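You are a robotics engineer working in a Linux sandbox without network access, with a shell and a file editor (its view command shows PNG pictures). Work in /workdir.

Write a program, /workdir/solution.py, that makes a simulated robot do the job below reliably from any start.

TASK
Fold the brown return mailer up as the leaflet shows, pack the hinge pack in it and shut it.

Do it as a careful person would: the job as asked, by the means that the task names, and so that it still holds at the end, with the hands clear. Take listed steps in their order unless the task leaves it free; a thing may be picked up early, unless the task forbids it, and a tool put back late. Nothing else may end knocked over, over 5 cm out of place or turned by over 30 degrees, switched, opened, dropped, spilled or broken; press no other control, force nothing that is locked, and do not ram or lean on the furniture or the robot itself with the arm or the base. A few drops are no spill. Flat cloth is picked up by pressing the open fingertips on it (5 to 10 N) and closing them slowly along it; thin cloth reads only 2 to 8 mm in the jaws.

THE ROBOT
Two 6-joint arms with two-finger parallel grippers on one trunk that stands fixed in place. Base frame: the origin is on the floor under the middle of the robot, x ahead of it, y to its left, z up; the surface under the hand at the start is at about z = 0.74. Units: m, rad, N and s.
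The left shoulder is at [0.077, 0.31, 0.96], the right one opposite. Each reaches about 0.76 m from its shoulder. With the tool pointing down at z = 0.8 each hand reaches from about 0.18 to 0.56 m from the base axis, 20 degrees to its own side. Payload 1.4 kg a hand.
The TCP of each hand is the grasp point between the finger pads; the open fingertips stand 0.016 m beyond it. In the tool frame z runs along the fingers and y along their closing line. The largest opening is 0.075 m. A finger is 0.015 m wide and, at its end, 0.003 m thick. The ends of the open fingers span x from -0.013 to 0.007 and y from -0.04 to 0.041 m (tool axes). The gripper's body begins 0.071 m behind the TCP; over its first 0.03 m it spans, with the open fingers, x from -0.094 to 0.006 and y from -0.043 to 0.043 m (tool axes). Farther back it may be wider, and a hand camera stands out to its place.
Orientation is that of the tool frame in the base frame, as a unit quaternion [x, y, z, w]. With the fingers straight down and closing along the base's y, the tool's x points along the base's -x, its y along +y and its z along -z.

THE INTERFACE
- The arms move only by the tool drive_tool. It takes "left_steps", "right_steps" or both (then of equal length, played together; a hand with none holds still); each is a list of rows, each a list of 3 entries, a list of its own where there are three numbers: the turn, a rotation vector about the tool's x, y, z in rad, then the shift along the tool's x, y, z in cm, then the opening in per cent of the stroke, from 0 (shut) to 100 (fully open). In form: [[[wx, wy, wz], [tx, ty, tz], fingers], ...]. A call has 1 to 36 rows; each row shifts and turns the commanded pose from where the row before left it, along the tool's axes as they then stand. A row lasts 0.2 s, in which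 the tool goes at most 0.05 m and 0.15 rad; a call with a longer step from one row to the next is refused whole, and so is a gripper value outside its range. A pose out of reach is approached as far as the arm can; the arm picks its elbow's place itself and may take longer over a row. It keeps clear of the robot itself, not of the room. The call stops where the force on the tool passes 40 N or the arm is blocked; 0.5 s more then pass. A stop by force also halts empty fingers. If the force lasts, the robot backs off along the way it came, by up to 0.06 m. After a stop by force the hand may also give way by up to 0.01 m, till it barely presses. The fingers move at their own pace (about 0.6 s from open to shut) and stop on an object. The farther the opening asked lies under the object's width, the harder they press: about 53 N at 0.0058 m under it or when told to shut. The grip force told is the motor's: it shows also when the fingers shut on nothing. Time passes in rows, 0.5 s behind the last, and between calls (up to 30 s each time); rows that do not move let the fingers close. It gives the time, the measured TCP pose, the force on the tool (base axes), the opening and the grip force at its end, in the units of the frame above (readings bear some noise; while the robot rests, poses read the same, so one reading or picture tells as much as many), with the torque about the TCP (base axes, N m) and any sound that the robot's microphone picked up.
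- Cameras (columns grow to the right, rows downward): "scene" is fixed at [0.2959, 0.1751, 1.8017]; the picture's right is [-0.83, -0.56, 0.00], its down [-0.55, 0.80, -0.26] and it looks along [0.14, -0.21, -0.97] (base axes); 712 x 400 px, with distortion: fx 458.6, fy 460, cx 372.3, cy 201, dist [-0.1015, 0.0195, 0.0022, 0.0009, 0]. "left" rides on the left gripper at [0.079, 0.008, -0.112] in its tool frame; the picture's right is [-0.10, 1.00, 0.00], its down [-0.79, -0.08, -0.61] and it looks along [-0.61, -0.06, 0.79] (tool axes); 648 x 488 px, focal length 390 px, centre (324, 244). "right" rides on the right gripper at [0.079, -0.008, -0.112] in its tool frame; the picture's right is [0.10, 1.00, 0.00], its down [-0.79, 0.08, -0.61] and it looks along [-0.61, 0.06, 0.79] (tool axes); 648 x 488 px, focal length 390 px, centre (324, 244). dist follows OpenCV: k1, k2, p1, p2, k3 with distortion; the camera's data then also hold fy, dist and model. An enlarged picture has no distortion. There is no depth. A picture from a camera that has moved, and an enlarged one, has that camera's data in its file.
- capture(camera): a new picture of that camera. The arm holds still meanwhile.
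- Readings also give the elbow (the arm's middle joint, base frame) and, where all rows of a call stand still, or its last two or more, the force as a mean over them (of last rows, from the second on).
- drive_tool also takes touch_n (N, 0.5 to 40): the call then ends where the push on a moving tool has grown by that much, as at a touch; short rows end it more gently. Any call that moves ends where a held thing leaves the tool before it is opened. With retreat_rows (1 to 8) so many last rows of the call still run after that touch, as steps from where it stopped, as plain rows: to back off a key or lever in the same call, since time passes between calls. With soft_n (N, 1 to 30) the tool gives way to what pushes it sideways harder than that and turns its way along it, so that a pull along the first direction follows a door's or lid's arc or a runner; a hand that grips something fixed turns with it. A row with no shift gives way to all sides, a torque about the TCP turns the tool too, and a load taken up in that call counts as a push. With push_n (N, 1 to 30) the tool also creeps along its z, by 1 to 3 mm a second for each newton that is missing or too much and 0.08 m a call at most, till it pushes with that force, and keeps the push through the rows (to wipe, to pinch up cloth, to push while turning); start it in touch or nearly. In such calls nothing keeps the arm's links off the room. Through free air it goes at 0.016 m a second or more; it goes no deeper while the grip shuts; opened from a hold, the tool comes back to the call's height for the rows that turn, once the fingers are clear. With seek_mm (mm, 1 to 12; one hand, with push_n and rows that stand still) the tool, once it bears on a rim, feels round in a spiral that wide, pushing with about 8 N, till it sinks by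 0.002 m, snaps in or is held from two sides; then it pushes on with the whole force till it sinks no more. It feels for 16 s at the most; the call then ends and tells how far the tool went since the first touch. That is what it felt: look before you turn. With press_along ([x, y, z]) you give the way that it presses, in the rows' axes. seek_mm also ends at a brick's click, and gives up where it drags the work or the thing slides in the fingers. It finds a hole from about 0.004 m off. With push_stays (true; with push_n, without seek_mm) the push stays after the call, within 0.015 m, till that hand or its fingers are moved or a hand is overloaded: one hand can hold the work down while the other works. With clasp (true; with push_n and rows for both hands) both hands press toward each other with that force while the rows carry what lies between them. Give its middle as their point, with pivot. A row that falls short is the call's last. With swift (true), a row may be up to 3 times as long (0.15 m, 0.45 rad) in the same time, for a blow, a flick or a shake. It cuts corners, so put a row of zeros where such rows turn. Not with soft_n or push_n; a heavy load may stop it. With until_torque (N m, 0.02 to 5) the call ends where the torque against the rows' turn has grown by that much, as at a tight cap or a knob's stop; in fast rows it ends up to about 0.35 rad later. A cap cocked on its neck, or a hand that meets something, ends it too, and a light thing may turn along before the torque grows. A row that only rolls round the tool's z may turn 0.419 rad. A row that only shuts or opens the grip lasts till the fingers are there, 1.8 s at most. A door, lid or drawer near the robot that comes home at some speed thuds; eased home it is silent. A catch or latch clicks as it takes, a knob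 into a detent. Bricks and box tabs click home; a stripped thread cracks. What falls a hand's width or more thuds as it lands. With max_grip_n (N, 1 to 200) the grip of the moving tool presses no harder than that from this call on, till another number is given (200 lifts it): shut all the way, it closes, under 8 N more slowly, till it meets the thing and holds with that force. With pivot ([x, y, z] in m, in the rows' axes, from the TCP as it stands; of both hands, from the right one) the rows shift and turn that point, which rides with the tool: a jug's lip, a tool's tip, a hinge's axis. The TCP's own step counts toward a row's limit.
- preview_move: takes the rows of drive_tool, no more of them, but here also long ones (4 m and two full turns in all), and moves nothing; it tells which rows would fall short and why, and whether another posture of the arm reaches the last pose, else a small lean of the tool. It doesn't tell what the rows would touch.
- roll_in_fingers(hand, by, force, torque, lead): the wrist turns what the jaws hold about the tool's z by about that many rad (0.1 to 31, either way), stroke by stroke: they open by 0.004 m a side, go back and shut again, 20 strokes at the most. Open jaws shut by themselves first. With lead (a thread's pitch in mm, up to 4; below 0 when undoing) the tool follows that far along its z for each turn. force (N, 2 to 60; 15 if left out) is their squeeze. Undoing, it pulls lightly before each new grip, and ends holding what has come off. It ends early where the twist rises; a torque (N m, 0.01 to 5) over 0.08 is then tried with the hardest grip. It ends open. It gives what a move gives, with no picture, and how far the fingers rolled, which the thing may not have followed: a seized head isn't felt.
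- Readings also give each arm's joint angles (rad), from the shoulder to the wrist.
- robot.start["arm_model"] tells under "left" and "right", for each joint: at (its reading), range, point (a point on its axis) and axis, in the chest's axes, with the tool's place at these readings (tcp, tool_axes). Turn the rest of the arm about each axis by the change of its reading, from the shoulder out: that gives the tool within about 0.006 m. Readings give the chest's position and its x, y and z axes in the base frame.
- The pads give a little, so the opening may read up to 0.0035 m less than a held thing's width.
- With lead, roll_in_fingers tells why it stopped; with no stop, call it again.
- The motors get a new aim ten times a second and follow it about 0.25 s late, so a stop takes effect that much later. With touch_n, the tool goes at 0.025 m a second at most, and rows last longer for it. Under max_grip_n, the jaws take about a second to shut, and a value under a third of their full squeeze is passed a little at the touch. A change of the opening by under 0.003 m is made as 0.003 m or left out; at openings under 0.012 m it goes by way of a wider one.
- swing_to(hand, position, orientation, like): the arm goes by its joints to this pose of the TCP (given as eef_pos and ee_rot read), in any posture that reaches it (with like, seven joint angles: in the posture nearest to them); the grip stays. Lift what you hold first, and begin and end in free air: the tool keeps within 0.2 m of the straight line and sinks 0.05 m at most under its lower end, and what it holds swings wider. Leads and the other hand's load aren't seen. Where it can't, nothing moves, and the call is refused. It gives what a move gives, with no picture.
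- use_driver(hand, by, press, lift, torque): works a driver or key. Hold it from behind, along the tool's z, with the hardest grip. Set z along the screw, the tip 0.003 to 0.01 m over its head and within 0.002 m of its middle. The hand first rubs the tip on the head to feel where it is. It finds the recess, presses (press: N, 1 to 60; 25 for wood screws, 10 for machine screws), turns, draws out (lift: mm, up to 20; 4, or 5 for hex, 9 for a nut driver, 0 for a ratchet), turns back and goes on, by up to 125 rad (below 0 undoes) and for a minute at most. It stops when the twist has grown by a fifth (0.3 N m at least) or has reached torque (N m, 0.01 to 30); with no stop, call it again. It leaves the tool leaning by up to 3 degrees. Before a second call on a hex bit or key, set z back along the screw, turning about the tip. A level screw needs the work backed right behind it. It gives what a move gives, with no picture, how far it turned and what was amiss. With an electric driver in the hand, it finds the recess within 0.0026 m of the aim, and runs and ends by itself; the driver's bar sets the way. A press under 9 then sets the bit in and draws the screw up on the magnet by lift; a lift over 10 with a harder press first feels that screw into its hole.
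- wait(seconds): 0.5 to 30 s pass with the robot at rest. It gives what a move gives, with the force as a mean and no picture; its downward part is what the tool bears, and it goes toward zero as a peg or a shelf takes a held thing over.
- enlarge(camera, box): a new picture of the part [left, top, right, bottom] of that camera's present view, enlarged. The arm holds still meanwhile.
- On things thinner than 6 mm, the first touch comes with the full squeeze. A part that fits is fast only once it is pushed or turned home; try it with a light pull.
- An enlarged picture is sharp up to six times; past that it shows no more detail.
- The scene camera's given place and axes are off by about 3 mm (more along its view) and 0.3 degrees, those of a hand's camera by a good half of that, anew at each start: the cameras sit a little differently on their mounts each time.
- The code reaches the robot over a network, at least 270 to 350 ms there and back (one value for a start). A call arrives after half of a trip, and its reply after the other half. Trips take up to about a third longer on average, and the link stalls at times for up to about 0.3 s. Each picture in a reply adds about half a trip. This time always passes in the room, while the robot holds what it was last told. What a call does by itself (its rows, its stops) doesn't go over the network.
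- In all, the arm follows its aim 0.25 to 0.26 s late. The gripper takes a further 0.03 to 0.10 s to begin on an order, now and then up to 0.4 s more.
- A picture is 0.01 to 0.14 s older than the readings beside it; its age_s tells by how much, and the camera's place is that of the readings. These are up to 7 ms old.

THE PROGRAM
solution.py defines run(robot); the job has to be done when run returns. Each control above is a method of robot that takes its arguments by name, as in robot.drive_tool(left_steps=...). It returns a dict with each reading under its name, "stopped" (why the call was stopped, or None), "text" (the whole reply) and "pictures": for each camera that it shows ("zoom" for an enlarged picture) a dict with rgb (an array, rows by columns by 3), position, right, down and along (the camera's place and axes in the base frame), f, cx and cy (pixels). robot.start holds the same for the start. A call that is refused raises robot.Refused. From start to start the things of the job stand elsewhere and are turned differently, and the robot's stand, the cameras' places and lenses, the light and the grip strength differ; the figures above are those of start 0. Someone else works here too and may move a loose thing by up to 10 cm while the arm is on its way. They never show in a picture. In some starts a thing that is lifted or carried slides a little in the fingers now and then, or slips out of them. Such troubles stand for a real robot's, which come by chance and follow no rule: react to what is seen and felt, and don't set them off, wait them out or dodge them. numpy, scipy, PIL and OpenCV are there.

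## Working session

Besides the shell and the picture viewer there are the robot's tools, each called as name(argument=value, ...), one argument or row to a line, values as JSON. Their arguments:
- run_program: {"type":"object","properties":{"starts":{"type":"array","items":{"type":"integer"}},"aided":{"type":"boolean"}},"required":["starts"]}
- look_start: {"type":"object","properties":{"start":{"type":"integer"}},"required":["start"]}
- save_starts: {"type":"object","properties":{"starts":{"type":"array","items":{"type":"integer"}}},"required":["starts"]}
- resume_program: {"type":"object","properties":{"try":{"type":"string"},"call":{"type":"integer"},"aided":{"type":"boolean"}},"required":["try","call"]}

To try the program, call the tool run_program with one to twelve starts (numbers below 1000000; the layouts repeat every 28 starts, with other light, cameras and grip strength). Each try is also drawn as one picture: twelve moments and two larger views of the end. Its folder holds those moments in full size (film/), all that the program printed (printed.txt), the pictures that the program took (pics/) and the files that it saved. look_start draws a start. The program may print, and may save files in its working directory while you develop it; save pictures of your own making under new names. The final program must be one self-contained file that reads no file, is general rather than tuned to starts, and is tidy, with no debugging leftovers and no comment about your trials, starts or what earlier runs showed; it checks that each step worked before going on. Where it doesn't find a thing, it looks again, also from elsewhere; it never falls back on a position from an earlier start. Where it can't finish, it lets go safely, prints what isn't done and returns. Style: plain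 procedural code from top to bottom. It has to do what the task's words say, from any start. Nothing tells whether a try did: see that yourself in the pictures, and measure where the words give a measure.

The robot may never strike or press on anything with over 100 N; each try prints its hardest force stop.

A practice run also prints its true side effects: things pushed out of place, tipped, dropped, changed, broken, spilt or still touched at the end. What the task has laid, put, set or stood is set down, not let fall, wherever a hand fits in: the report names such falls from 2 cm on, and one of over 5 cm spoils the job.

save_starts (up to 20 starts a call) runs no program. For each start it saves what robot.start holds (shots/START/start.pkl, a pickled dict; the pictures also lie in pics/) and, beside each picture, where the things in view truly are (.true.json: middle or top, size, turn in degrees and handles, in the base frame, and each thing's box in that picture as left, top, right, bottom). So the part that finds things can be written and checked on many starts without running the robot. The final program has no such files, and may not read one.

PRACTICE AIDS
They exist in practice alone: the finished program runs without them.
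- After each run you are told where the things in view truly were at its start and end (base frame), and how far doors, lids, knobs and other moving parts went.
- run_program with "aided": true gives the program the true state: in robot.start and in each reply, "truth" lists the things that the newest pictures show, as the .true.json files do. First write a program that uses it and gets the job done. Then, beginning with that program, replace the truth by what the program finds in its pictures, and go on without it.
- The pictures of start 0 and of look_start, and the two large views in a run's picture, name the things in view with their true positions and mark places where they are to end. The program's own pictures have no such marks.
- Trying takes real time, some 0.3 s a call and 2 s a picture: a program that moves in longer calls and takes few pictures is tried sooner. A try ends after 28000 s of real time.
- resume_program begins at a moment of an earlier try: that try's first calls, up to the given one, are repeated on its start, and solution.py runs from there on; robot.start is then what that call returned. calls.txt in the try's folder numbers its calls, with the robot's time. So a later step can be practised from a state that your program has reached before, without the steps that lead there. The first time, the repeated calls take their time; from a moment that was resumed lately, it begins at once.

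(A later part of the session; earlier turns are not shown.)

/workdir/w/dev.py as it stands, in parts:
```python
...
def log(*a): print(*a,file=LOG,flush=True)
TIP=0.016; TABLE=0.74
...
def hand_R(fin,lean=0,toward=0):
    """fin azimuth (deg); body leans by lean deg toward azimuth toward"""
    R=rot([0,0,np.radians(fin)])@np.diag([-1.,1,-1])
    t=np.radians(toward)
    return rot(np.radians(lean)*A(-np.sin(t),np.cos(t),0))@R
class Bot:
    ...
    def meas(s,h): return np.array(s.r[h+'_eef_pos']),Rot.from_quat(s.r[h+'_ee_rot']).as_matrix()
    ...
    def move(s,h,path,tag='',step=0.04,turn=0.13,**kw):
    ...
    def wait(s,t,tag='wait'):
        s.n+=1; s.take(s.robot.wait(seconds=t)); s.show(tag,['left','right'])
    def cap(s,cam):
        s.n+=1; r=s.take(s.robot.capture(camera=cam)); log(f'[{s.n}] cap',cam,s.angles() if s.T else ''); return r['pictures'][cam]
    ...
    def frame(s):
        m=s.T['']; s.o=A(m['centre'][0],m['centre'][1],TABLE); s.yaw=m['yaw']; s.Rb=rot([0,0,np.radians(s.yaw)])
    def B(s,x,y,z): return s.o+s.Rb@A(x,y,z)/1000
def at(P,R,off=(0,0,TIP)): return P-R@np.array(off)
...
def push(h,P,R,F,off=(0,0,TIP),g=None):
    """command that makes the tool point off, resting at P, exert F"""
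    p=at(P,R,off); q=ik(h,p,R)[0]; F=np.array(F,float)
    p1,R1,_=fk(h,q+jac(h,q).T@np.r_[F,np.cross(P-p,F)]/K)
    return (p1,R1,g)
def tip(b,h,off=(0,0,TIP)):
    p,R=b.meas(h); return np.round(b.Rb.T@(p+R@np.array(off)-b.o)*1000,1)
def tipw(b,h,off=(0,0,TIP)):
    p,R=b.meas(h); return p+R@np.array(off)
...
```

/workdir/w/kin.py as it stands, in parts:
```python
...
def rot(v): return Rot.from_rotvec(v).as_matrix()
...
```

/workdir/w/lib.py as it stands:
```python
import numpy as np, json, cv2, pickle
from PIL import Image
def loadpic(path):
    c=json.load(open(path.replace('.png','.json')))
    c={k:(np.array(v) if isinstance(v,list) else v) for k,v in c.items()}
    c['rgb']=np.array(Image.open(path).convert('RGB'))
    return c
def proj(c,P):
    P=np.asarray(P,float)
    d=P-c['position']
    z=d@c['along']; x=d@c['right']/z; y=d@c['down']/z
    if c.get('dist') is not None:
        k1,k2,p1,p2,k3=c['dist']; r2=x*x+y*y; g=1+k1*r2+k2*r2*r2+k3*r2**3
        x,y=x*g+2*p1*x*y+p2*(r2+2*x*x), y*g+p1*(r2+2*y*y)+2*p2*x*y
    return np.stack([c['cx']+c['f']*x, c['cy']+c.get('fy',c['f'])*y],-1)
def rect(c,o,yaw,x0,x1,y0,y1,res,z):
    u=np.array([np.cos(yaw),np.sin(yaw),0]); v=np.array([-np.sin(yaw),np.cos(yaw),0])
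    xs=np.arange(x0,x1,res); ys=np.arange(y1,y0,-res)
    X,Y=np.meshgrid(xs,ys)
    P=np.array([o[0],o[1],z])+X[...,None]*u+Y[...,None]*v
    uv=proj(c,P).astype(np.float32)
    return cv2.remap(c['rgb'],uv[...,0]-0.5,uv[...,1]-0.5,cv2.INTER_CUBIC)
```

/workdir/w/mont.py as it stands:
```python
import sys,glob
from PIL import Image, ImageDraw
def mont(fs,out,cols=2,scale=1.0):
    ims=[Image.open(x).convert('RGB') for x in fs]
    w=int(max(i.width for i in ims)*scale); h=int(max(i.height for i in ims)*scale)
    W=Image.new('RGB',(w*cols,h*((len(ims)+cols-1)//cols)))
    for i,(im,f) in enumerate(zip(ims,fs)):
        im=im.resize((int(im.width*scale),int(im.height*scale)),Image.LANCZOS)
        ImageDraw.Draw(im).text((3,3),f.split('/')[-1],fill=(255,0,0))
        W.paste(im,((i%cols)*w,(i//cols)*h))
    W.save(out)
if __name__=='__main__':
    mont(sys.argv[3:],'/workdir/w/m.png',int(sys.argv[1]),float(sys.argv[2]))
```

run_program(
  starts=[0],
  aided=true,
)

```text
start 0: the program ran to its end; ended at 46 s after 16 calls; force stops 2, the hardest at 44 N; side effects: mailer is still touched; picture: runs/014_start0/film.png
truly, at the start (base frame, m): brown return mailer middle [0.395, -0.1, 0.741], turned -95.0 degrees; hinge pack middle [0.508, 0.188, 0.753], turned -88.0 degrees; brown return mailer inside top [0.399, -0.101, 0.743], turned -95.0 degrees; brown return mailer right front ear middle [0.307, -0.207, 0.741], turned to -0.0 degrees (shut 90.0, open 0.0); brown return mailer front wall middle [0.315, -0.094, 0.741], turned to -0.0 degrees (shut 90.0, open 0.0); brown return mailer right outer wall middle [0.385, -0.22, 0.741], turned to -0.0 degrees (shut 90.0, open 0.0); brown return mailer right wall top middle [0.383, -0.25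, 0.741], turned to 0.0 degrees (shut 90.0, open 0.0); brown return mailer right inner wall middle [0.381, -0.279, 0.741], turned to 0.0 degrees (shut 90.0, open 0.0); brown return mailer right back ear middle [0.465, -0.22, 0.741], turned to 0.0 degrees (shut 90.0, open 0.0); brown return mailer left front ear middle [0.325, 0.019, 0.741], turned to -0.0 degrees (shut 90.0, open 0.0); brown return mailer back wall middle [0.475, -0.107, 0.741], turned to -0.0 degrees (shut 90.0, open 0.0); brown return mailer left outer wall middle [0.404, 0.019, 0.741], turned to -0.0 degrees (shut 90.0, open 0.0); brown return mailer left wall top middle [0.406, 0.049, 0.741], turned to 0.0 degrees (shut 90.0, open 0.0); brown return mailer right lid wing middle [0.547, -0.214, 0.741], turned to 0.0 degrees (shut 90.0, open 0.0); brown return mailer left back ear middle [0.483, 0.007, 0.741], turned to 0.0 degrees (shut 90.0, open 0.0); brown return mailer lid middle [0.554, -0.113, 0.741], turned to -0.0 degrees (shut 90.0, open 0.0)
truly, at the end (base frame, m): brown return mailer middle [0.405, -0.097, 0.741], turned -94.0 degrees; hinge pack middle [0.508, 0.188, 0.753], turned -88.0 degrees; brown return mailer front wall middle [0.325, -0.091, 0.742], turned to 0.7 degrees (shut 90.0, open 0.0); brown return mailer right front ear middle [0.318, -0.205, 0.742], turned to 0.4 degrees (shut 90.0, open 0.0); brown return mailer right outer wall middle [0.396, -0.217, 0.742], turned to 0.4 degrees (shut 90.0, open 0.0); brown return mailer back wall middle [0.486, -0.103, 0.742], turned to 0.0 degrees (shut 90.0, open 0.0); brown return mailer left front ear middle [0.335, 0.022, 0.742], turned to 0.7 degrees (shut 90.0, open 0.0); brown return mailer left outer wall middle [0.414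, 0.022, 0.742], turned to 0.5 degrees (shut 90.0, open 0.0); brown return mailer left wall top middle [0.416, 0.052, 0.742], turned to -0.1 degrees (shut 90.0, open 0.0); brown return mailer left back ear middle [0.493, 0.01, 0.742], turned to 0.5 degrees (shut 90.0, open 0.0); brown return mailer lid middle [0.564, -0.109, 0.742], turned to -0.0 degrees (shut 90.0, open 0.0); brown return mailer right lid wing middle [0.558, -0.21, 0.742], turned to 0.0 degrees (shut 90.0, open 0.0); brown return mailer left inner wall middle [0.419, 0.081, 0.742], turned to -0.1 degrees (shut 90.0, open 0.0); brown return mailer left lid wing middle [0.573, -0.008, 0.742], turned to 0.1 degrees (shut 90.0, open 0.0); brown return mailer tuck flap middle [0.639, -0.115, 0.741], turned to 0.0 degrees (shut 90.0, open 0.0)
truly, parts that move: brown return mailer right front ear turns from 90 (shut) to 0 (open) degrees: -0 at the start, -0 to 0.4 on the way, 0.4 at the end; brown return mailer front wall turns from 90 (shut) to 0 (open) degrees: -0 at the start, -0 to 6.2 on the way, 0.7 at the end; brown return mailer right outer wall turns from 90 (shut) to 0 (open) degrees: -0 at the start, -0 to 0.4 on the way, 0.4 at the end; brown return mailer right wall top turns from 90 (shut) to 0 (open) degrees: 0 at the start, 0 to 0 on the way, -0 at the end; brown return mailer right inner wall turns from 90 (shut) to 0 (open) degrees: 0 at the start, 0 to 0 on the way, 0 at the end; brown return mailer right back ear turns from 90 (shut) to 0 (open) degrees: 0 at the start, 0 to 0 on the way, 0 at the end; brown return mailer left front ear turns from 90 (shut) to 0 (open) degrees: -0 at the start, -0 to 0.8 on the way, 0.7 at the end; brown return mailer back wall turns from 90 (shut)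 to 0 (open) degrees: -0 at the start, -0 to -0 on the way, 0 at the end
```

```bash
cd /workdir && R=$(ls -d runs/* | tail -1); cat $R/log.txt | cut -c1-220;  python3 w/mont.py 2 0.6 $(ls $R/pics/*.png | grep -v /000)
```

```text
[1] 3s above r [313.6, -133.8, 857.2] e[-0.8, 0.8, -1.2] F[-5.0, -4.4, 0.2] g74.9   | [[0.395, -0.1, 0.741], -95.0, 0]
[2] 5s tilt r [312.6, -130.9, 778.5] e[-0.8, -2.0, -2.5] F[0.3, -1.1, 0.9] g74.9   | [[0.395, -0.1, 0.741], -95.0, 0]
[3] 6s down r [313.0, -130.4, 757.6] e[-1.2, -2.5, -3.6] F[-1.1, -1.6, 2.9] g74.9   | [[0.395, -0.1, 0.741], -95.0, 0]
[4] 8s press r [309.6, -129.1, 754.3] e[-44.6, -10.9, -27.6] F[1.7, -0.5, 19.3] g74.5   | [[0.395, -0.1, 0.741], -94.0, 0]
[ 36.1 -44.5  -0.3] [  36.2 -119.4   -3.1]
[5] 10s rot0 r [308.8, -129.0, 754.2] e[-42.2, -10.6, -27.4] F[2.4, 0.9, 18.8] g69.8   | [[0.395, -0.1, 0.741], -94.0, 0]
[ 36.2 -47.9  -0.5] [  36.1 -117.6   -3.1] 7.8 [0.0, -0.42, 0.03]
[6] 11s rot6 r [310.6, -130.8, 756.7] e[-32.0, -4.0, -26.7] F[-3.3, -1.3, 18.9] g66.3  FW=6.2 | [[0.395, -0.1, 0.741], -94.0, 0]
[ 38.2 -49.   -0.7] [  38.  -115.2    2.1] 7.0 [-0.1, -0.9, -0.13]
[7] 12s rot14 r [315.5, -131.1, 760.1] e[-18.5, 2.0, -29.4] F[-2.5, -2.0, 18.7] g62.0   | [[0.395, -0.1, 0.741], -94.0, 0]
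[ 38.  -48.7  -1. ] [  37.8 -109.8    9.7] 0.0 [-0.17, -0.6, 0.0]
[8] 13s rot22 r [320.9, -132.1, 762.4] e[-3.4, 7.9, -35.0] F[-2.8, -1.0, 19.6] g58.1   | [[0.395, -0.1, 0.741], -94.0, 0]
[ 38.3 -48.   -1.4] [  38.7 -103.5   15.6] 0.0 [-0.16, -0.51, 0.03]
[9] 14s rot30 r [326.5, -133.0, 763.7] e[12.8, 12.4, -43.9] F[-3.0, -1.3, 19.7] g54.6   | [[0.395, -0.1, 0.741], -94.0, 0]
[ 38.8 -47.2  -2.2] [ 39.3 -96.8  20.5] 0.0 [-0.12, -0.35, 0.01]
[10] 16s rot40 r [332.4, -134.2, 765.0] e[30.8, 16.5, -59.6] F[-5.7, -2.8, 21.3] g54.2   | [[0.395, -0.1, 0.741], -94.0, 0]
[ 39.4 -46.1  -3.5] [ 40.2 -90.8  27.2] 0.1 [-0.06, -0.3, -0.01]
[11] 17s rot48 r [336.4, -134.1, 768.1] e[0.0, 0.0, 0.0] F[-10.0, -4.1, 4.9] g46.4 stops so far: 1, the hardest at 44 N / stopped in row 2 (right hand): the force on the tool passed its limit at 44 N (the readings are fr
[ 39.7 -48.1   0.9] [ 38.8 -83.4  30.9] 0.0 [0.25, -0.55, -0.08]
[12] cap right FW=0.3 ROW=0.3 | [[0.396, -0.099, 0.741], -94.0, 0]
[13] 19s open r [336.5, -128.9, 777.7] e[0.0, 0.0, 0.0] F[6.2, 3.5, -1.4] g70.6 stops so far: 2, the hardest at 44 N / stopped in row 2 (right hand): the force on the tool passed its limit at 40 N (the readings are from 
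[14] cap right FW=0.7 RFE=0.4 ROW=0.4 LFE=0.8 LOW=0.5 LBE=0.5 | [[0.405, -0.097, 0.741], -94.0, 0]
[15] 25s wait l [272.3, 448.9, 987.9] e[-0.1, -0.1, 0.0] F[-0.5, 0.5, 0.0] g74.9 r [336.1, -129.9, 777.1] e[0.4, 1.0, 0.6] F[1.6, 1.5, 0.0] g70.6 stops so far: 2, the hardest at 44 N FW=0.7 RFE=0.4 ROW=0.4 LFE=0.7 LOW=0.
[16] 46s wait l [272.3, 448.9, 987.9] e[-0.1, -0.1, 0.0] F[0.2, -0.3, -0.3] g74.9 r [336.0, -130.0, 777.0] e[0.5, 1.1, 0.7] F[1.8, -0.1, 0.7] g70.6 stops so far: 2, the hardest at 44 N FW=0.7 RFE=0.4 ROW=0.4 LFE=0.7 LOW=
```

```bash
cd /workdir && cat > solution.py <<'E'
import sys; sys.path.insert(0,'/workdir/w')
from dev import *
def run(robot):
    b=Bot(robot); b.frame(); h='right'
    ex,ey,ez=b.Rb.T
    R0=hand_R(b.yaw+180); s=np.sign(R0[:,1]@ey)
    Rt=lambda deg: rot(-ex*np.radians(deg))@R0     # + : body leans inward, outer finger rises
    offA=lambda g:(0,s*g/2,TIP)
    for trial,(N,sched) in enumerate([(22,[(0,.067),(4,.064),(10,.061),(17,.058),(24,.055),(30,.052)]),(22,[(0,.064),(6,.060),(14,.056),(22,.052),(30,.052)])]):
        b.frame(); mid=b.B(40,-76,0); lev=-3.5
        R=Rt(lev); b.move(h,[(at(mid+ez*0.05,R),R,100),(at(mid+ez*0.02,R),R,100)],'tilt'); b.move(h,[(at(mid-ez*0.002,R),R,100)],'down',step=0.008)
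        PA=tipw(b,h,offA(0.075))
        b.move(h,[push(h,PA,R,-ez*N,offA(0.075),100)],'press',step=0.008); log(tip(b,h,offA(0.075)),tip(b,h,offA(-0.075)))
        path=[push(h,PA-ey*min(0.072-g,0.016),Rt(lev+d),-ez*N,offA(g),g/0.00075) for d,g in sched]
        b.move(h,path,'roll',turn=0.149,step=0.049)
        g=b.r[h+'_finger_gap']; log(tip(b,h,offA(g)),tip(b,h,offA(-g)),b.r[h+'_grip_force'],b.r[h+'_moment'])
        b.cap(h)
        p,R=b.meas(h); b.move(h,[(p,R,75)],'relax'); b.move(h,[(p+ez*0.04,R,100)],'off')
        b.wait(3)
        if b.T['front wall']['now']>3: break
    b.wait(20)
E
```

```text
(no output)
```

run_program(
  starts=[0],
  aided=true,
)

```text
start 0: the program ran to its end; ended at 52 s after 17 calls; force stops 0; side effects: none; picture: runs/015_start0/film.png
truly, at the start (base frame, m): brown return mailer middle [0.395, -0.1, 0.741], turned -95.0 degrees; hinge pack middle [0.508, 0.188, 0.753], turned -88.0 degrees; brown return mailer inside top [0.399, -0.101, 0.743], turned -95.0 degrees; brown return mailer right front ear middle [0.307, -0.207, 0.741], turned to -0.0 degrees (shut 90.0, open 0.0); brown return mailer front wall middle [0.315, -0.094, 0.741], turned to -0.0 degrees (shut 90.0, open 0.0); brown return mailer right outer wall middle [0.385, -0.22, 0.741], turned to -0.0 degrees (shut 90.0, open 0.0); brown return mailer right wall top middle [0.383, -0.25, 0.741], turned to 0.0 degrees (shut 90.0, open 0.0); brown return mailer right inner wall middle [0.381, -0.279, 0.741], turned to 0.0 degrees (shut 90.0, open 0.0); brown return mailer right back ear middle [0.465, -0.22, 0.741], turned to 0.0 degrees (shut 90.0, open 0.0); brown return mailer left front ear middle [0.325, 0.019, 0.741],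 turned to -0.0 degrees (shut 90.0, open 0.0); brown return mailer back wall middle [0.475, -0.107, 0.741], turned to -0.0 degrees (shut 90.0, open 0.0); brown return mailer left outer wall middle [0.404, 0.019, 0.741], turned to -0.0 degrees (shut 90.0, open 0.0); brown return mailer left wall top middle [0.406, 0.049, 0.741], turned to 0.0 degrees (shut 90.0, open 0.0); brown return mailer right lid wing middle [0.547, -0.214, 0.741], turned to 0.0 degrees (shut 90.0, open 0.0); brown return mailer left back ear middle [0.483, 0.007, 0.741], turned to 0.0 degrees (shut 90.0, open 0.0); brown return mailer lid middle [0.554, -0.113, 0.741], turned to -0.0 degrees (shut 90.0, open 0.0)
truly, at the end (base frame, m): brown return mailer middle [0.395, -0.101, 0.742], turned -94.0 degrees; hinge pack middle [0.508, 0.188, 0.753], turned -88.0 degrees; brown return mailer inside top [0.399, -0.101, 0.743], turned -94.0 degrees; brown return mailer front wall middle [0.315, -0.095, 0.742], turned to 0.2 degrees (shut 90.0, open 0.0); brown return mailer right front ear middle [0.307, -0.208, 0.742], turned to 0.2 degrees (shut 90.0, open 0.0); brown return mailer right outer wall middle [0.386, -0.221, 0.742], turned to 0.2 degrees (shut 90.0, open 0.0); brown return mailer back wall middle [0.475, -0.107, 0.742], turned to -0.0 degrees (shut 90.0, open 0.0); brown return mailer left front ear middle [0.325, 0.018, 0.742], turned to 0.0 degrees (shut 90.0, open 0.0); brown return mailer left outer wall middle [0.404, 0.019, 0.742], turned to 0.1 degrees (shut 90.0, open 0.0); brown return mailer left wall top middle [0.407, 0.048, 0.742], turned to -0.0 degrees (shut 90.0, open 0.0); brown return mailer left back ear middle [0.483, 0.006, 0.742], turned to 0.0 degrees (shut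 90.0, open 0.0); brown return mailer lid middle [0.554, -0.113, 0.742], turned to -0.0 degrees (shut 90.0, open 0.0); brown return mailer right lid wing middle [0.547, -0.214, 0.742], turned to 0.0 degrees (shut 90.0, open 0.0); brown return mailer left inner wall middle [0.409, 0.078, 0.742], turned to -0.0 degrees (shut 90.0, open 0.0); brown return mailer left lid wing middle [0.563, -0.013, 0.742], turned to 0.0 degrees (shut 90.0, open 0.0); brown return mailer tuck flap middle [0.629, -0.119, 0.741], turned to 0.0 degrees (shut 90.0, open 0.0)
truly, parts that move: brown return mailer right front ear turns from 90 (shut) to 0 (open) degrees: -0 at the start, -0 to 0.2 on the way, 0.2 at the end; brown return mailer front wall turns from 90 (shut) to 0 (open) degrees: -0 at the start, -0.7 to 0.2 on the way, 0.2 at the end; brown return mailer right outer wall turns from 90 (shut) to 0 (open) degrees: -0 at the start, -0 to 0.2 on the way, 0.2 at the end; brown return mailer right wall top turns from 90 (shut) to 0 (open) degrees: 0 at the start, 0 to 0 on the way, -0 at the end; brown return mailer right inner wall turns from 90 (shut) to 0 (open) degrees: 0 at the start, 0 to 0 on the way, -0 at the end; brown return mailer right back ear turns from 90 (shut) to 0 (open) degrees: 0 at the start, 0 to 0.1 on the way, 0.1 at the end; brown return mailer left front ear turns from 90 (shut) to 0 (open) degrees: -0 at the start, -0 to -0 on the way, 0 at the end; brown return mailer back wall turns from 90 (shut) to 0 (open) degrees: -0 at the start, -0 to -0 on the way, -0 at the end
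```

```bash
cd /workdir && R=$(ls -d runs/* | tail -1); cat $R/log.txt | cut -c1-250;  python3 w/mont.py 2 0.6 $(ls $R/pics/*.png | grep -v /000)
```

```text
[1] 3s tilt r [316.0, -132.0, 778.7] e[-1.2, -1.1, -2.7] F[-0.8, 0.1, 2.4] g74.9   | [[0.395, -0.1, 0.741], -95.0, 0]
[2] 5s down r [316.6, -131.7, 760.3] e[-1.8, -1.4, -6.3] F[0.6, -0.2, 3.6] g74.9   | [[0.395, -0.1, 0.742], -95.0, 0]
[3] 7s press r [311.8, -130.4, 755.8] e[-43.7, -10.8, -26.9] F[6.8, 0.0, 16.9] g74.5  FW=-0.6 | [[0.395, -0.1, 0.742], -95.0, 0]
[ 37.  -42.5   0.5] [  37.5 -117.4   -0.9]
[4] 9s roll r [329.8, -132.8, 762.9] e[12.1, 11.3, -41.5] F[-3.3, -1.9, 18.6] g51.1   | [[0.394, -0.1, 0.741], -95.0, 0]
[ 38.1 -45.2  -2.1] [ 38.9 -91.9  18.6] 0.1 [-0.04, -0.36, -0.02]
[5] cap right  | [[0.394, -0.1, 0.741], -95.0, 0]
[6] 11s relax r [326.6, -133.7, 768.3] e[3.2, 0.9, -5.4] F[4.9, 2.3, 1.8] g55.8   | [[0.394, -0.1, 0.741], -95.0, 0]
[7] 12s off r [326.5, -131.6, 801.8] e[3.3, -1.2, 1.1] F[0.5, 0.0, -2.0] g74.9   | [[0.395, -0.101, 0.742], -94.0, 0]
[8] 16s wait l [272.2, 448.9, 987.9] e[0.0, -0.1, 0.0] F[-0.4, 0.7, -0.2] g74.9 r [326.7, -131.5, 802.3] e[3.1, -1.3, 0.6] F[-0.4, -0.1, -0.6] g74.9   | [[0.395, -0.101, 0.742], -94.0, 0]
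[9] 18s tilt r [316.6, -134.6, 777.5] e[-1.2, -0.9, -1.5] F[0.6, 0.6, 1.1] g74.9   | [[0.395, -0.101, 0.742], -94.0, 0]
[10] 20s down r [315.7, -134.7, 759.9] e[-0.3, -0.8, -5.9] F[-2.0, -0.9, 4.4] g74.9  FW=-0.3 | [[0.395, -0.101, 0.742], -94.0, 0]
[11] 22s press r [312.1, -133.3, 756.1] e[-45.0, -10.6, -27.2] F[4.7, -0.5, 19.2] g74.1  FW=-0.7 | [[0.395, -0.101, 0.742], -94.0, 0]
[ 38.2 -42.6   1. ] [  37.2 -117.5   -0.8]
[12] 24s roll r [325.8, -137.2, 763.2] e[15.3, 12.9, -41.9] F[-5.3, -1.2, 18.5] g51.5   | [[0.394, -0.1, 0.741], -95.0, 0]
[ 40.9 -49.7  -2.1] [ 41.  -96.6  19.4] 0.1 [-0.11, -0.37, -0.03]
[13] cap right  | [[0.394, -0.1, 0.741], -95.0, 0]
[14] 25s relax r [322.1, -137.8, 768.8] e[3.7, 0.6, -5.6] F[5.8, 2.7, 0.9] g56.6   | [[0.394, -0.1, 0.741], -95.0, 0]
[15] 27s off r [322.8, -135.6, 800.3] e[3.0, -1.6, 2.9] F[-4.7, -2.4, -0.6] g74.9   | [[0.395, -0.101, 0.742], -94.0, 0]
[16] 31s wait l [272.3, 448.9, 987.9] e[-0.1, -0.1, 0.0] F[0.7, -0.3, -0.1] g74.9 r [323.4, -135.8, 801.0] e[2.4, -1.4, 2.2] F[0.7, -0.7, -0.5] g74.9   | [[0.395, -0.101, 0.742], -94.0, 0]
[17] 51s wait l [272.3, 448.9, 987.9] e[-0.1, -0.1, 0.0] F[0.3, -0.2, -0.8] g74.9 r [324.1, -135.6, 801.3] e[1.7, -1.6, 1.9] F[-0.4, -0.2, -0.5] g74.9   | [[0.395, -0.101, 0.742], -94.0, 0]
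```

```bash
cd /workdir; ls; ls w; ls runs | tail -3; cat w/kin.py; cat w/dev.py; cat solution.py
```

```text
log.txt
pics
runs
shots
solution.py
start0
w
__pycache__
dev.py
fitk.py
kin.py
lib.py
m.png
mont.py
sheet0.png
sheet12.png
sheet24.png
top.png
z.png
013_start0
014_start0
015_start0
import numpy as np
from scipy.spatial.transform import Rotation as Rot
SIDE={'left':1.0,'right':-1.0}
LO=np.array([-2.583,-1.536,0.035,-1.536,0.035,-2.059]); HI=np.array([3.019,2.059,3.054,1.536,3.107,2.059])
UPPER,FORE,FORE_OFF,LINK=0.264,0.2522,0.2400,0.0737
WRIST=np.array([-0.0438,0,-0.1666])
def rot(v): return Rot.from_rotvec(v).as_matrix()
def fk(h,q):
    s=SIDE[h]; yaw=-s*q[0]
    er=np.array([np.cos(yaw),np.sin(yaw),0]); ez=np.array([0,0,1.]); et=np.cross(ez,er)
    d=lambda a: np.sin(a)*er+np.cos(a)*ez
    S=np.array([0.06,0.3*s,0.96])+0.02*er
    E=S+UPPER*d(q[1]); J=E+FORE*d(q[1]+q[2]-FORE_OFF); a=q[1]+q[2]+q[3]
    W=J+LINK*d(a)
    R=np.stack([d(a+np.pi/2),et,d(a)],1)
    R=R@rot([-s*(q[4]-np.pi/2),0,0])@rot([0,0,-s*q[5]])
    return W-R@WRIST,R,(S,E,J,W)
def ik(h,p,R):
    s=SIDE[h]; W=p+R@WRIST
    v=W-np.array([0.06,0.3*s,0.96]); yaw=np.arctan2(v[1],v[0])
    er=np.array([np.cos(yaw),np.sin(yaw),0]); ez=np.array([0,0,1.]); et=np.cross(ez,er)
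    z=R[:,2]; a=np.arctan2(z@er,z@ez)%(2*np.pi)
    d=lambda a: np.sin(a)*er+np.cos(a)*ez
    b=np.arcsin(np.clip(-z@et,-1,1))
    R0=np.stack([d(a+np.pi/2),et,d(a)],1)@rot([b,0,0])
    M=R0.T@R; c=np.arctan2(M[1,0],M[0,0])
    j=v-0.02*er-LINK*d(a); r,zz=j@er,j[2]; L=np.hypot(r,zz)
    cb=(L*L-UPPER**2-FORE**2)/(2*UPPER*FORE)
    bend=np.arccos(np.clip(cb,-1,1))
    q1=np.arctan2(r,zz)-np.arctan2(FORE*np.sin(bend),UPPER+FORE*np.cos(bend))
    q2=bend+FORE_OFF
    q=np.array([-s*yaw,q1,q2,a-q1-q2,np.pi/2-s*b,-s*c])
    margin=min((q-LO).min(),(HI-q).min(),(UPPER+FORE-L)*10)
    return q,margin
if __name__=='__main__':
    import pickle
    for st in range(4):
        d=pickle.load(open(f'/workdir/shots/{st}/start.pkl','rb'))
        for h in SIDE:
            q=np.array(d[h+'_joint angles'])[[0,1,3,4,5,6]]
            p,R,_=fk(h,q); R1=Rot.from_quat(d[h+'_ee_rot']).as_matrix()
            print(h,np.round(p-d[h+'_eef_pos'],4),np.round(Rot.from_matrix(R.T@R1).as_rotvec(),3),np.round(ik(h,np.array(d[h+'_eef_pos']),R1)[0]-q,3))
    q=np.array([-0.426, 0.592, 1.016, 1.497, 1.569, -0.117]); p,R,_=fk('right',q); print(p,Rot.from_matrix(R).as_quat())
    for h in SIDE:
        m=d['arm_model'][h]; rng=np.random.default_rng(0)
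        q=np.array(m['at'])+rng.normal(0,0.4,7); q[2]=0
        p=np.array(m['tcp']); R=np.array(m['tool_axes']).T
        for i in range(6,-1,-1):
            if i==2: continue
            Q=rot(np.array(m['axis'][i])*(q[i]-m['at'][i])); p=Q@(p-m['point'][i])+m['point'][i]; R=Q@R
        p2,R2,_=fk(h,q[[0,1,3,4,5,6]]); print(p+[0,0,0.96]-p2,Rot.from_matrix(R.T@R2).as_rotvec(), ik(h,p2,R2)[0]-q[[0,1,3,4,5,6]])
    for x in (0.3,0.4,0.5,0.6):
        print(x,[round(ik('right',np.array([x,y,0.76]),np.diag([-1.,1,-1]))[1],2) for y in (-0.3,-0.2,-0.1,0,0.1,0.2)])
def jac(h,q):
    p,R,_=fk(h,q); J=np.zeros((6,6))
    for i in range(6):
        d=np.zeros(6); d[i]=1e-5; p1,R1,_=fk(h,q+d)
        J[:3,i]=(p1-p)/1e-5; J[3:,i]=Rot.from_matrix(R1@R.T).as_rotvec()/1e-5
    return J
import numpy as np, pickle
from kin import *
from lib import proj
LOG=open('log.txt','w')
def log(*a): print(*a,file=LOG,flush=True)
TIP=0.016; TABLE=0.74
def A(*x): return np.array(x,float)
def hand_R(fin,lean=0,toward=0):
    """fin azimuth (deg); body leans by lean deg toward azimuth toward"""
    R=rot([0,0,np.radians(fin)])@np.diag([-1.,1,-1])
    t=np.radians(toward)
    return rot(np.radians(lean)*A(-np.sin(t),np.cos(t),0))@R
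class Bot:
    def __init__(s,robot):
        s.robot=robot; s.r=robot.start; s.cmd={}; s.g={}; s.T={}; s.n=0; s.hist=[]
        s.scene=robot.start.get('pictures',{}).get('scene')
        for h in SIDE:
            s.cmd[h]=s.meas(h); s.g[h]=round(s.r[h+'_finger_gap']/0.075*100)
            s.g[h]=min(100,max(0,s.g[h]))
        s.take(robot.start)
    def meas(s,h): return np.array(s.r[h+'_eef_pos']),Rot.from_quat(s.r[h+'_ee_rot']).as_matrix()
    def take(s,r):
        if 'clock' in r and 'left_eef_pos' in r: s.r=r
        t=r.get('truth')
        if t:
            if isinstance(t,dict): t=t.get('things',t)
            s.now={x['name'].replace('brown return mailer','').strip():x for x in t}
            s.T.update(s.now)
        return r
    def angles(s):
        ab=lambda n:''.join(w[0] for w in n.split()).upper() if ' ' in n else n
        return ' '.join(f"{ab(n)}={x['now']:.1f}" for n,x in s.now.items() if 'now' in x and abs(x['now'])>0.25)+' | '+str([s.now[''].get(k) for k in('centre','yaw','tilt')] if '' in s.now else None)
    def show(s,tag,hs):
        s.hist.append((tag,{k:v for k,v in s.r.items() if k not in('pictures','text')},dict(s.cmd))); pickle.dump(s.hist,open('hist.pkl','wb'))
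        o=f"[{s.n}] {s.r['clock']:.0f}s {tag}"
        for h in hs:
            p,R=s.meas(h); e=(s.cmd[h][0]-p)*1000
            o+=f" {h[0]} {np.round(p*1000,1).tolist()} e{np.round(e,1).tolist()} F{s.r[h+'_contact_force']} g{s.r[h+'_finger_gap']*1000:.1f}"
        extra=[l for l in s.r['text'].split('\n') if not l.startswith(('clock','left_','right_','chest','right joints','left joints','truth'))]
        log(o,' / '.join(l[:150] if 'as far along' not in l else 'TOUCH' for l in extra),s.angles() if s.T else '')
    def rows(s,h,path,step=0.04,turn=0.13):
        p0,R0=s.cmd[h]; out=[]
        for p1,R1,g in path:
            g=s.g[h] if g is None else g
            m=ik(h,p1,R1)
            if m[1]<0: log('UNREACHABLE',h,np.round(p1,3),np.round(m[0],2),round(m[1],2))
            rv=Rot.from_matrix(R0.T@R1).as_rotvec()
            n=int(max(1,np.ceil(np.linalg.norm(p1-p0)/step),np.ceil(np.linalg.norm(rv)/turn))); R=R0
            for i in range(n):
                out.append([(rv/n).tolist(),(R.T@(p1-p0)/n*100).tolist(),float(g)]); R=R@rot(rv/n)
            p0,R0=p1,R1; s.g[h]=g
        s.cmd[h]=(p0,R0)
        return out
    def move(s,h,path,tag='',step=0.04,turn=0.13,**kw):
        p0=s.cmd[h][0]
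        rows=s.rows(h,path,step,turn)
        for i in range(0,len(rows),36):
            s.n+=1; s.take(s.robot.drive_tool(**{h+'_steps':rows[i:i+36]},**kw))
            if s.r['stopped']: break
        if s.r['stopped']:
            if 'as far along' in s.r['stopped'] and len(path)==1:
                d=s.cmd[h][0]-p0; d/=np.linalg.norm(d)
                s.cmd[h]=(p0+d*((s.meas(h)[0]-p0)@d),s.cmd[h][1])
            else: s.cmd[h]=s.meas(h)
        s.show(tag,[h])
        return s.r
    def both(s,pl,pr,tag='',step=0.04,turn=0.13,**kw):
        a=s.rows('left',pl,step,turn); b=s.rows('right',pr,step,turn)
        n=max(len(a),len(b))
        a+=[[[0,0,0],[0,0,0],a[-1][2]]]*(n-len(a)); b+=[[[0,0,0],[0,0,0],b[-1][2]]]*(n-len(b))
        for i in range(0,n,36):
            s.n+=1; s.take(s.robot.drive_tool(left_steps=a[i:i+36],right_steps=b[i:i+36],**kw))
        s.show(tag,['left','right'])
    def wait(s,t,tag='wait'):
        s.n+=1; s.take(s.robot.wait(seconds=t)); s.show(tag,['left','right'])
    def cap(s,cam):
        s.n+=1; r=s.take(s.robot.capture(camera=cam)); log(f'[{s.n}] cap',cam,s.angles() if s.T else ''); return r['pictures'][cam]
    def zoom(s,P,half):
        if s.scene is None: s.scene=s.cap('scene')
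        c=s.scene; u=proj(c,P); k=half*c['f']/np.linalg.norm(P-c['position'])
        box=[max(0,int(u[0]-k*1.78)),max(0,int(u[1]-k)),min(712,int(u[0]+k*1.78)),min(400,int(u[1]+k))]
        s.n+=1; r=s.take(s.robot.enlarge(camera='scene',box=box)); log(f'[{s.n}] zoom',s.angles() if s.T else ''); return r['pictures']['zoom']
    def frame(s):
        m=s.T['']; s.o=A(m['centre'][0],m['centre'][1],TABLE); s.yaw=m['yaw']; s.Rb=rot([0,0,np.radians(s.yaw)])
    def B(s,x,y,z): return s.o+s.Rb@A(x,y,z)/1000
def at(P,R,off=(0,0,TIP)): return P-R@np.array(off)
K=A(80,80,80,10,10,10)
def push(h,P,R,F,off=(0,0,TIP),g=None):
    """command that makes the tool point off, resting at P, exert F"""
    p=at(P,R,off); q=ik(h,p,R)[0]; F=np.array(F,float)
    p1,R1,_=fk(h,q+jac(h,q).T@np.r_[F,np.cross(P-p,F)]/K)
    return (p1,R1,g)
def tip(b,h,off=(0,0,TIP)):
    p,R=b.meas(h); return np.round(b.Rb.T@(p+R@np.array(off)-b.o)*1000,1)
def tipw(b,h,off=(0,0,TIP)):
    p,R=b.meas(h); return p+R@np.array(off)
def hz(b,h,box):
    b.n+=1; b.take(b.robot.enlarge(camera=h,box=box))
import sys; sys.path.insert(0,'/workdir/w')
from dev import *
def run(robot):
    b=Bot(robot); b.frame(); h='right'
    ex,ey,ez=b.Rb.T
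    R0=hand_R(b.yaw+180); s=np.sign(R0[:,1]@ey)
    Rt=lambda deg: rot(-ex*np.radians(deg))@R0     # + : body leans inward, outer finger rises
    offA=lambda g:(0,s*g/2,TIP)
    for trial,(N,sched) in enumerate([(22,[(0,.067),(4,.064),(10,.061),(17,.058),(24,.055),(30,.052)]),(22,[(0,.064),(6,.060),(14,.056),(22,.052),(30,.052)])]):
        b.frame(); mid=b.B(40,-76,0); lev=-3.5
        R=Rt(lev); b.move(h,[(at(mid+ez*0.05,R),R,100),(at(mid+ez*0.02,R),R,100)],'tilt'); b.move(h,[(at(mid-ez*0.002,R),R,100)],'down',step=0.008)
        PA=tipw(b,h,offA(0.075))
        b.move(h,[push(h,PA,R,-ez*N,offA(0.075),100)],'press',step=0.008); log(tip(b,h,offA(0.075)),tip(b,h,offA(-0.075)))
        path=[push(h,PA-ey*min(0.072-g,0.016),Rt(lev+d),-ez*N,offA(g),g/0.00075) for d,g in sched]
        b.move(h,path,'roll',turn=0.149,step=0.049)
        g=b.r[h+'_finger_gap']; log(tip(b,h,offA(g)),tip(b,h,offA(-g)),b.r[h+'_grip_force'],b.r[h+'_moment'])
        b.cap(h)
        p,R=b.meas(h); b.move(h,[(p,R,75)],'relax'); b.move(h,[(p+ez*0.04,R,100)],'off')
        b.wait(3)
        if b.T['front wall']['now']>3: break
    b.wait(20)
```

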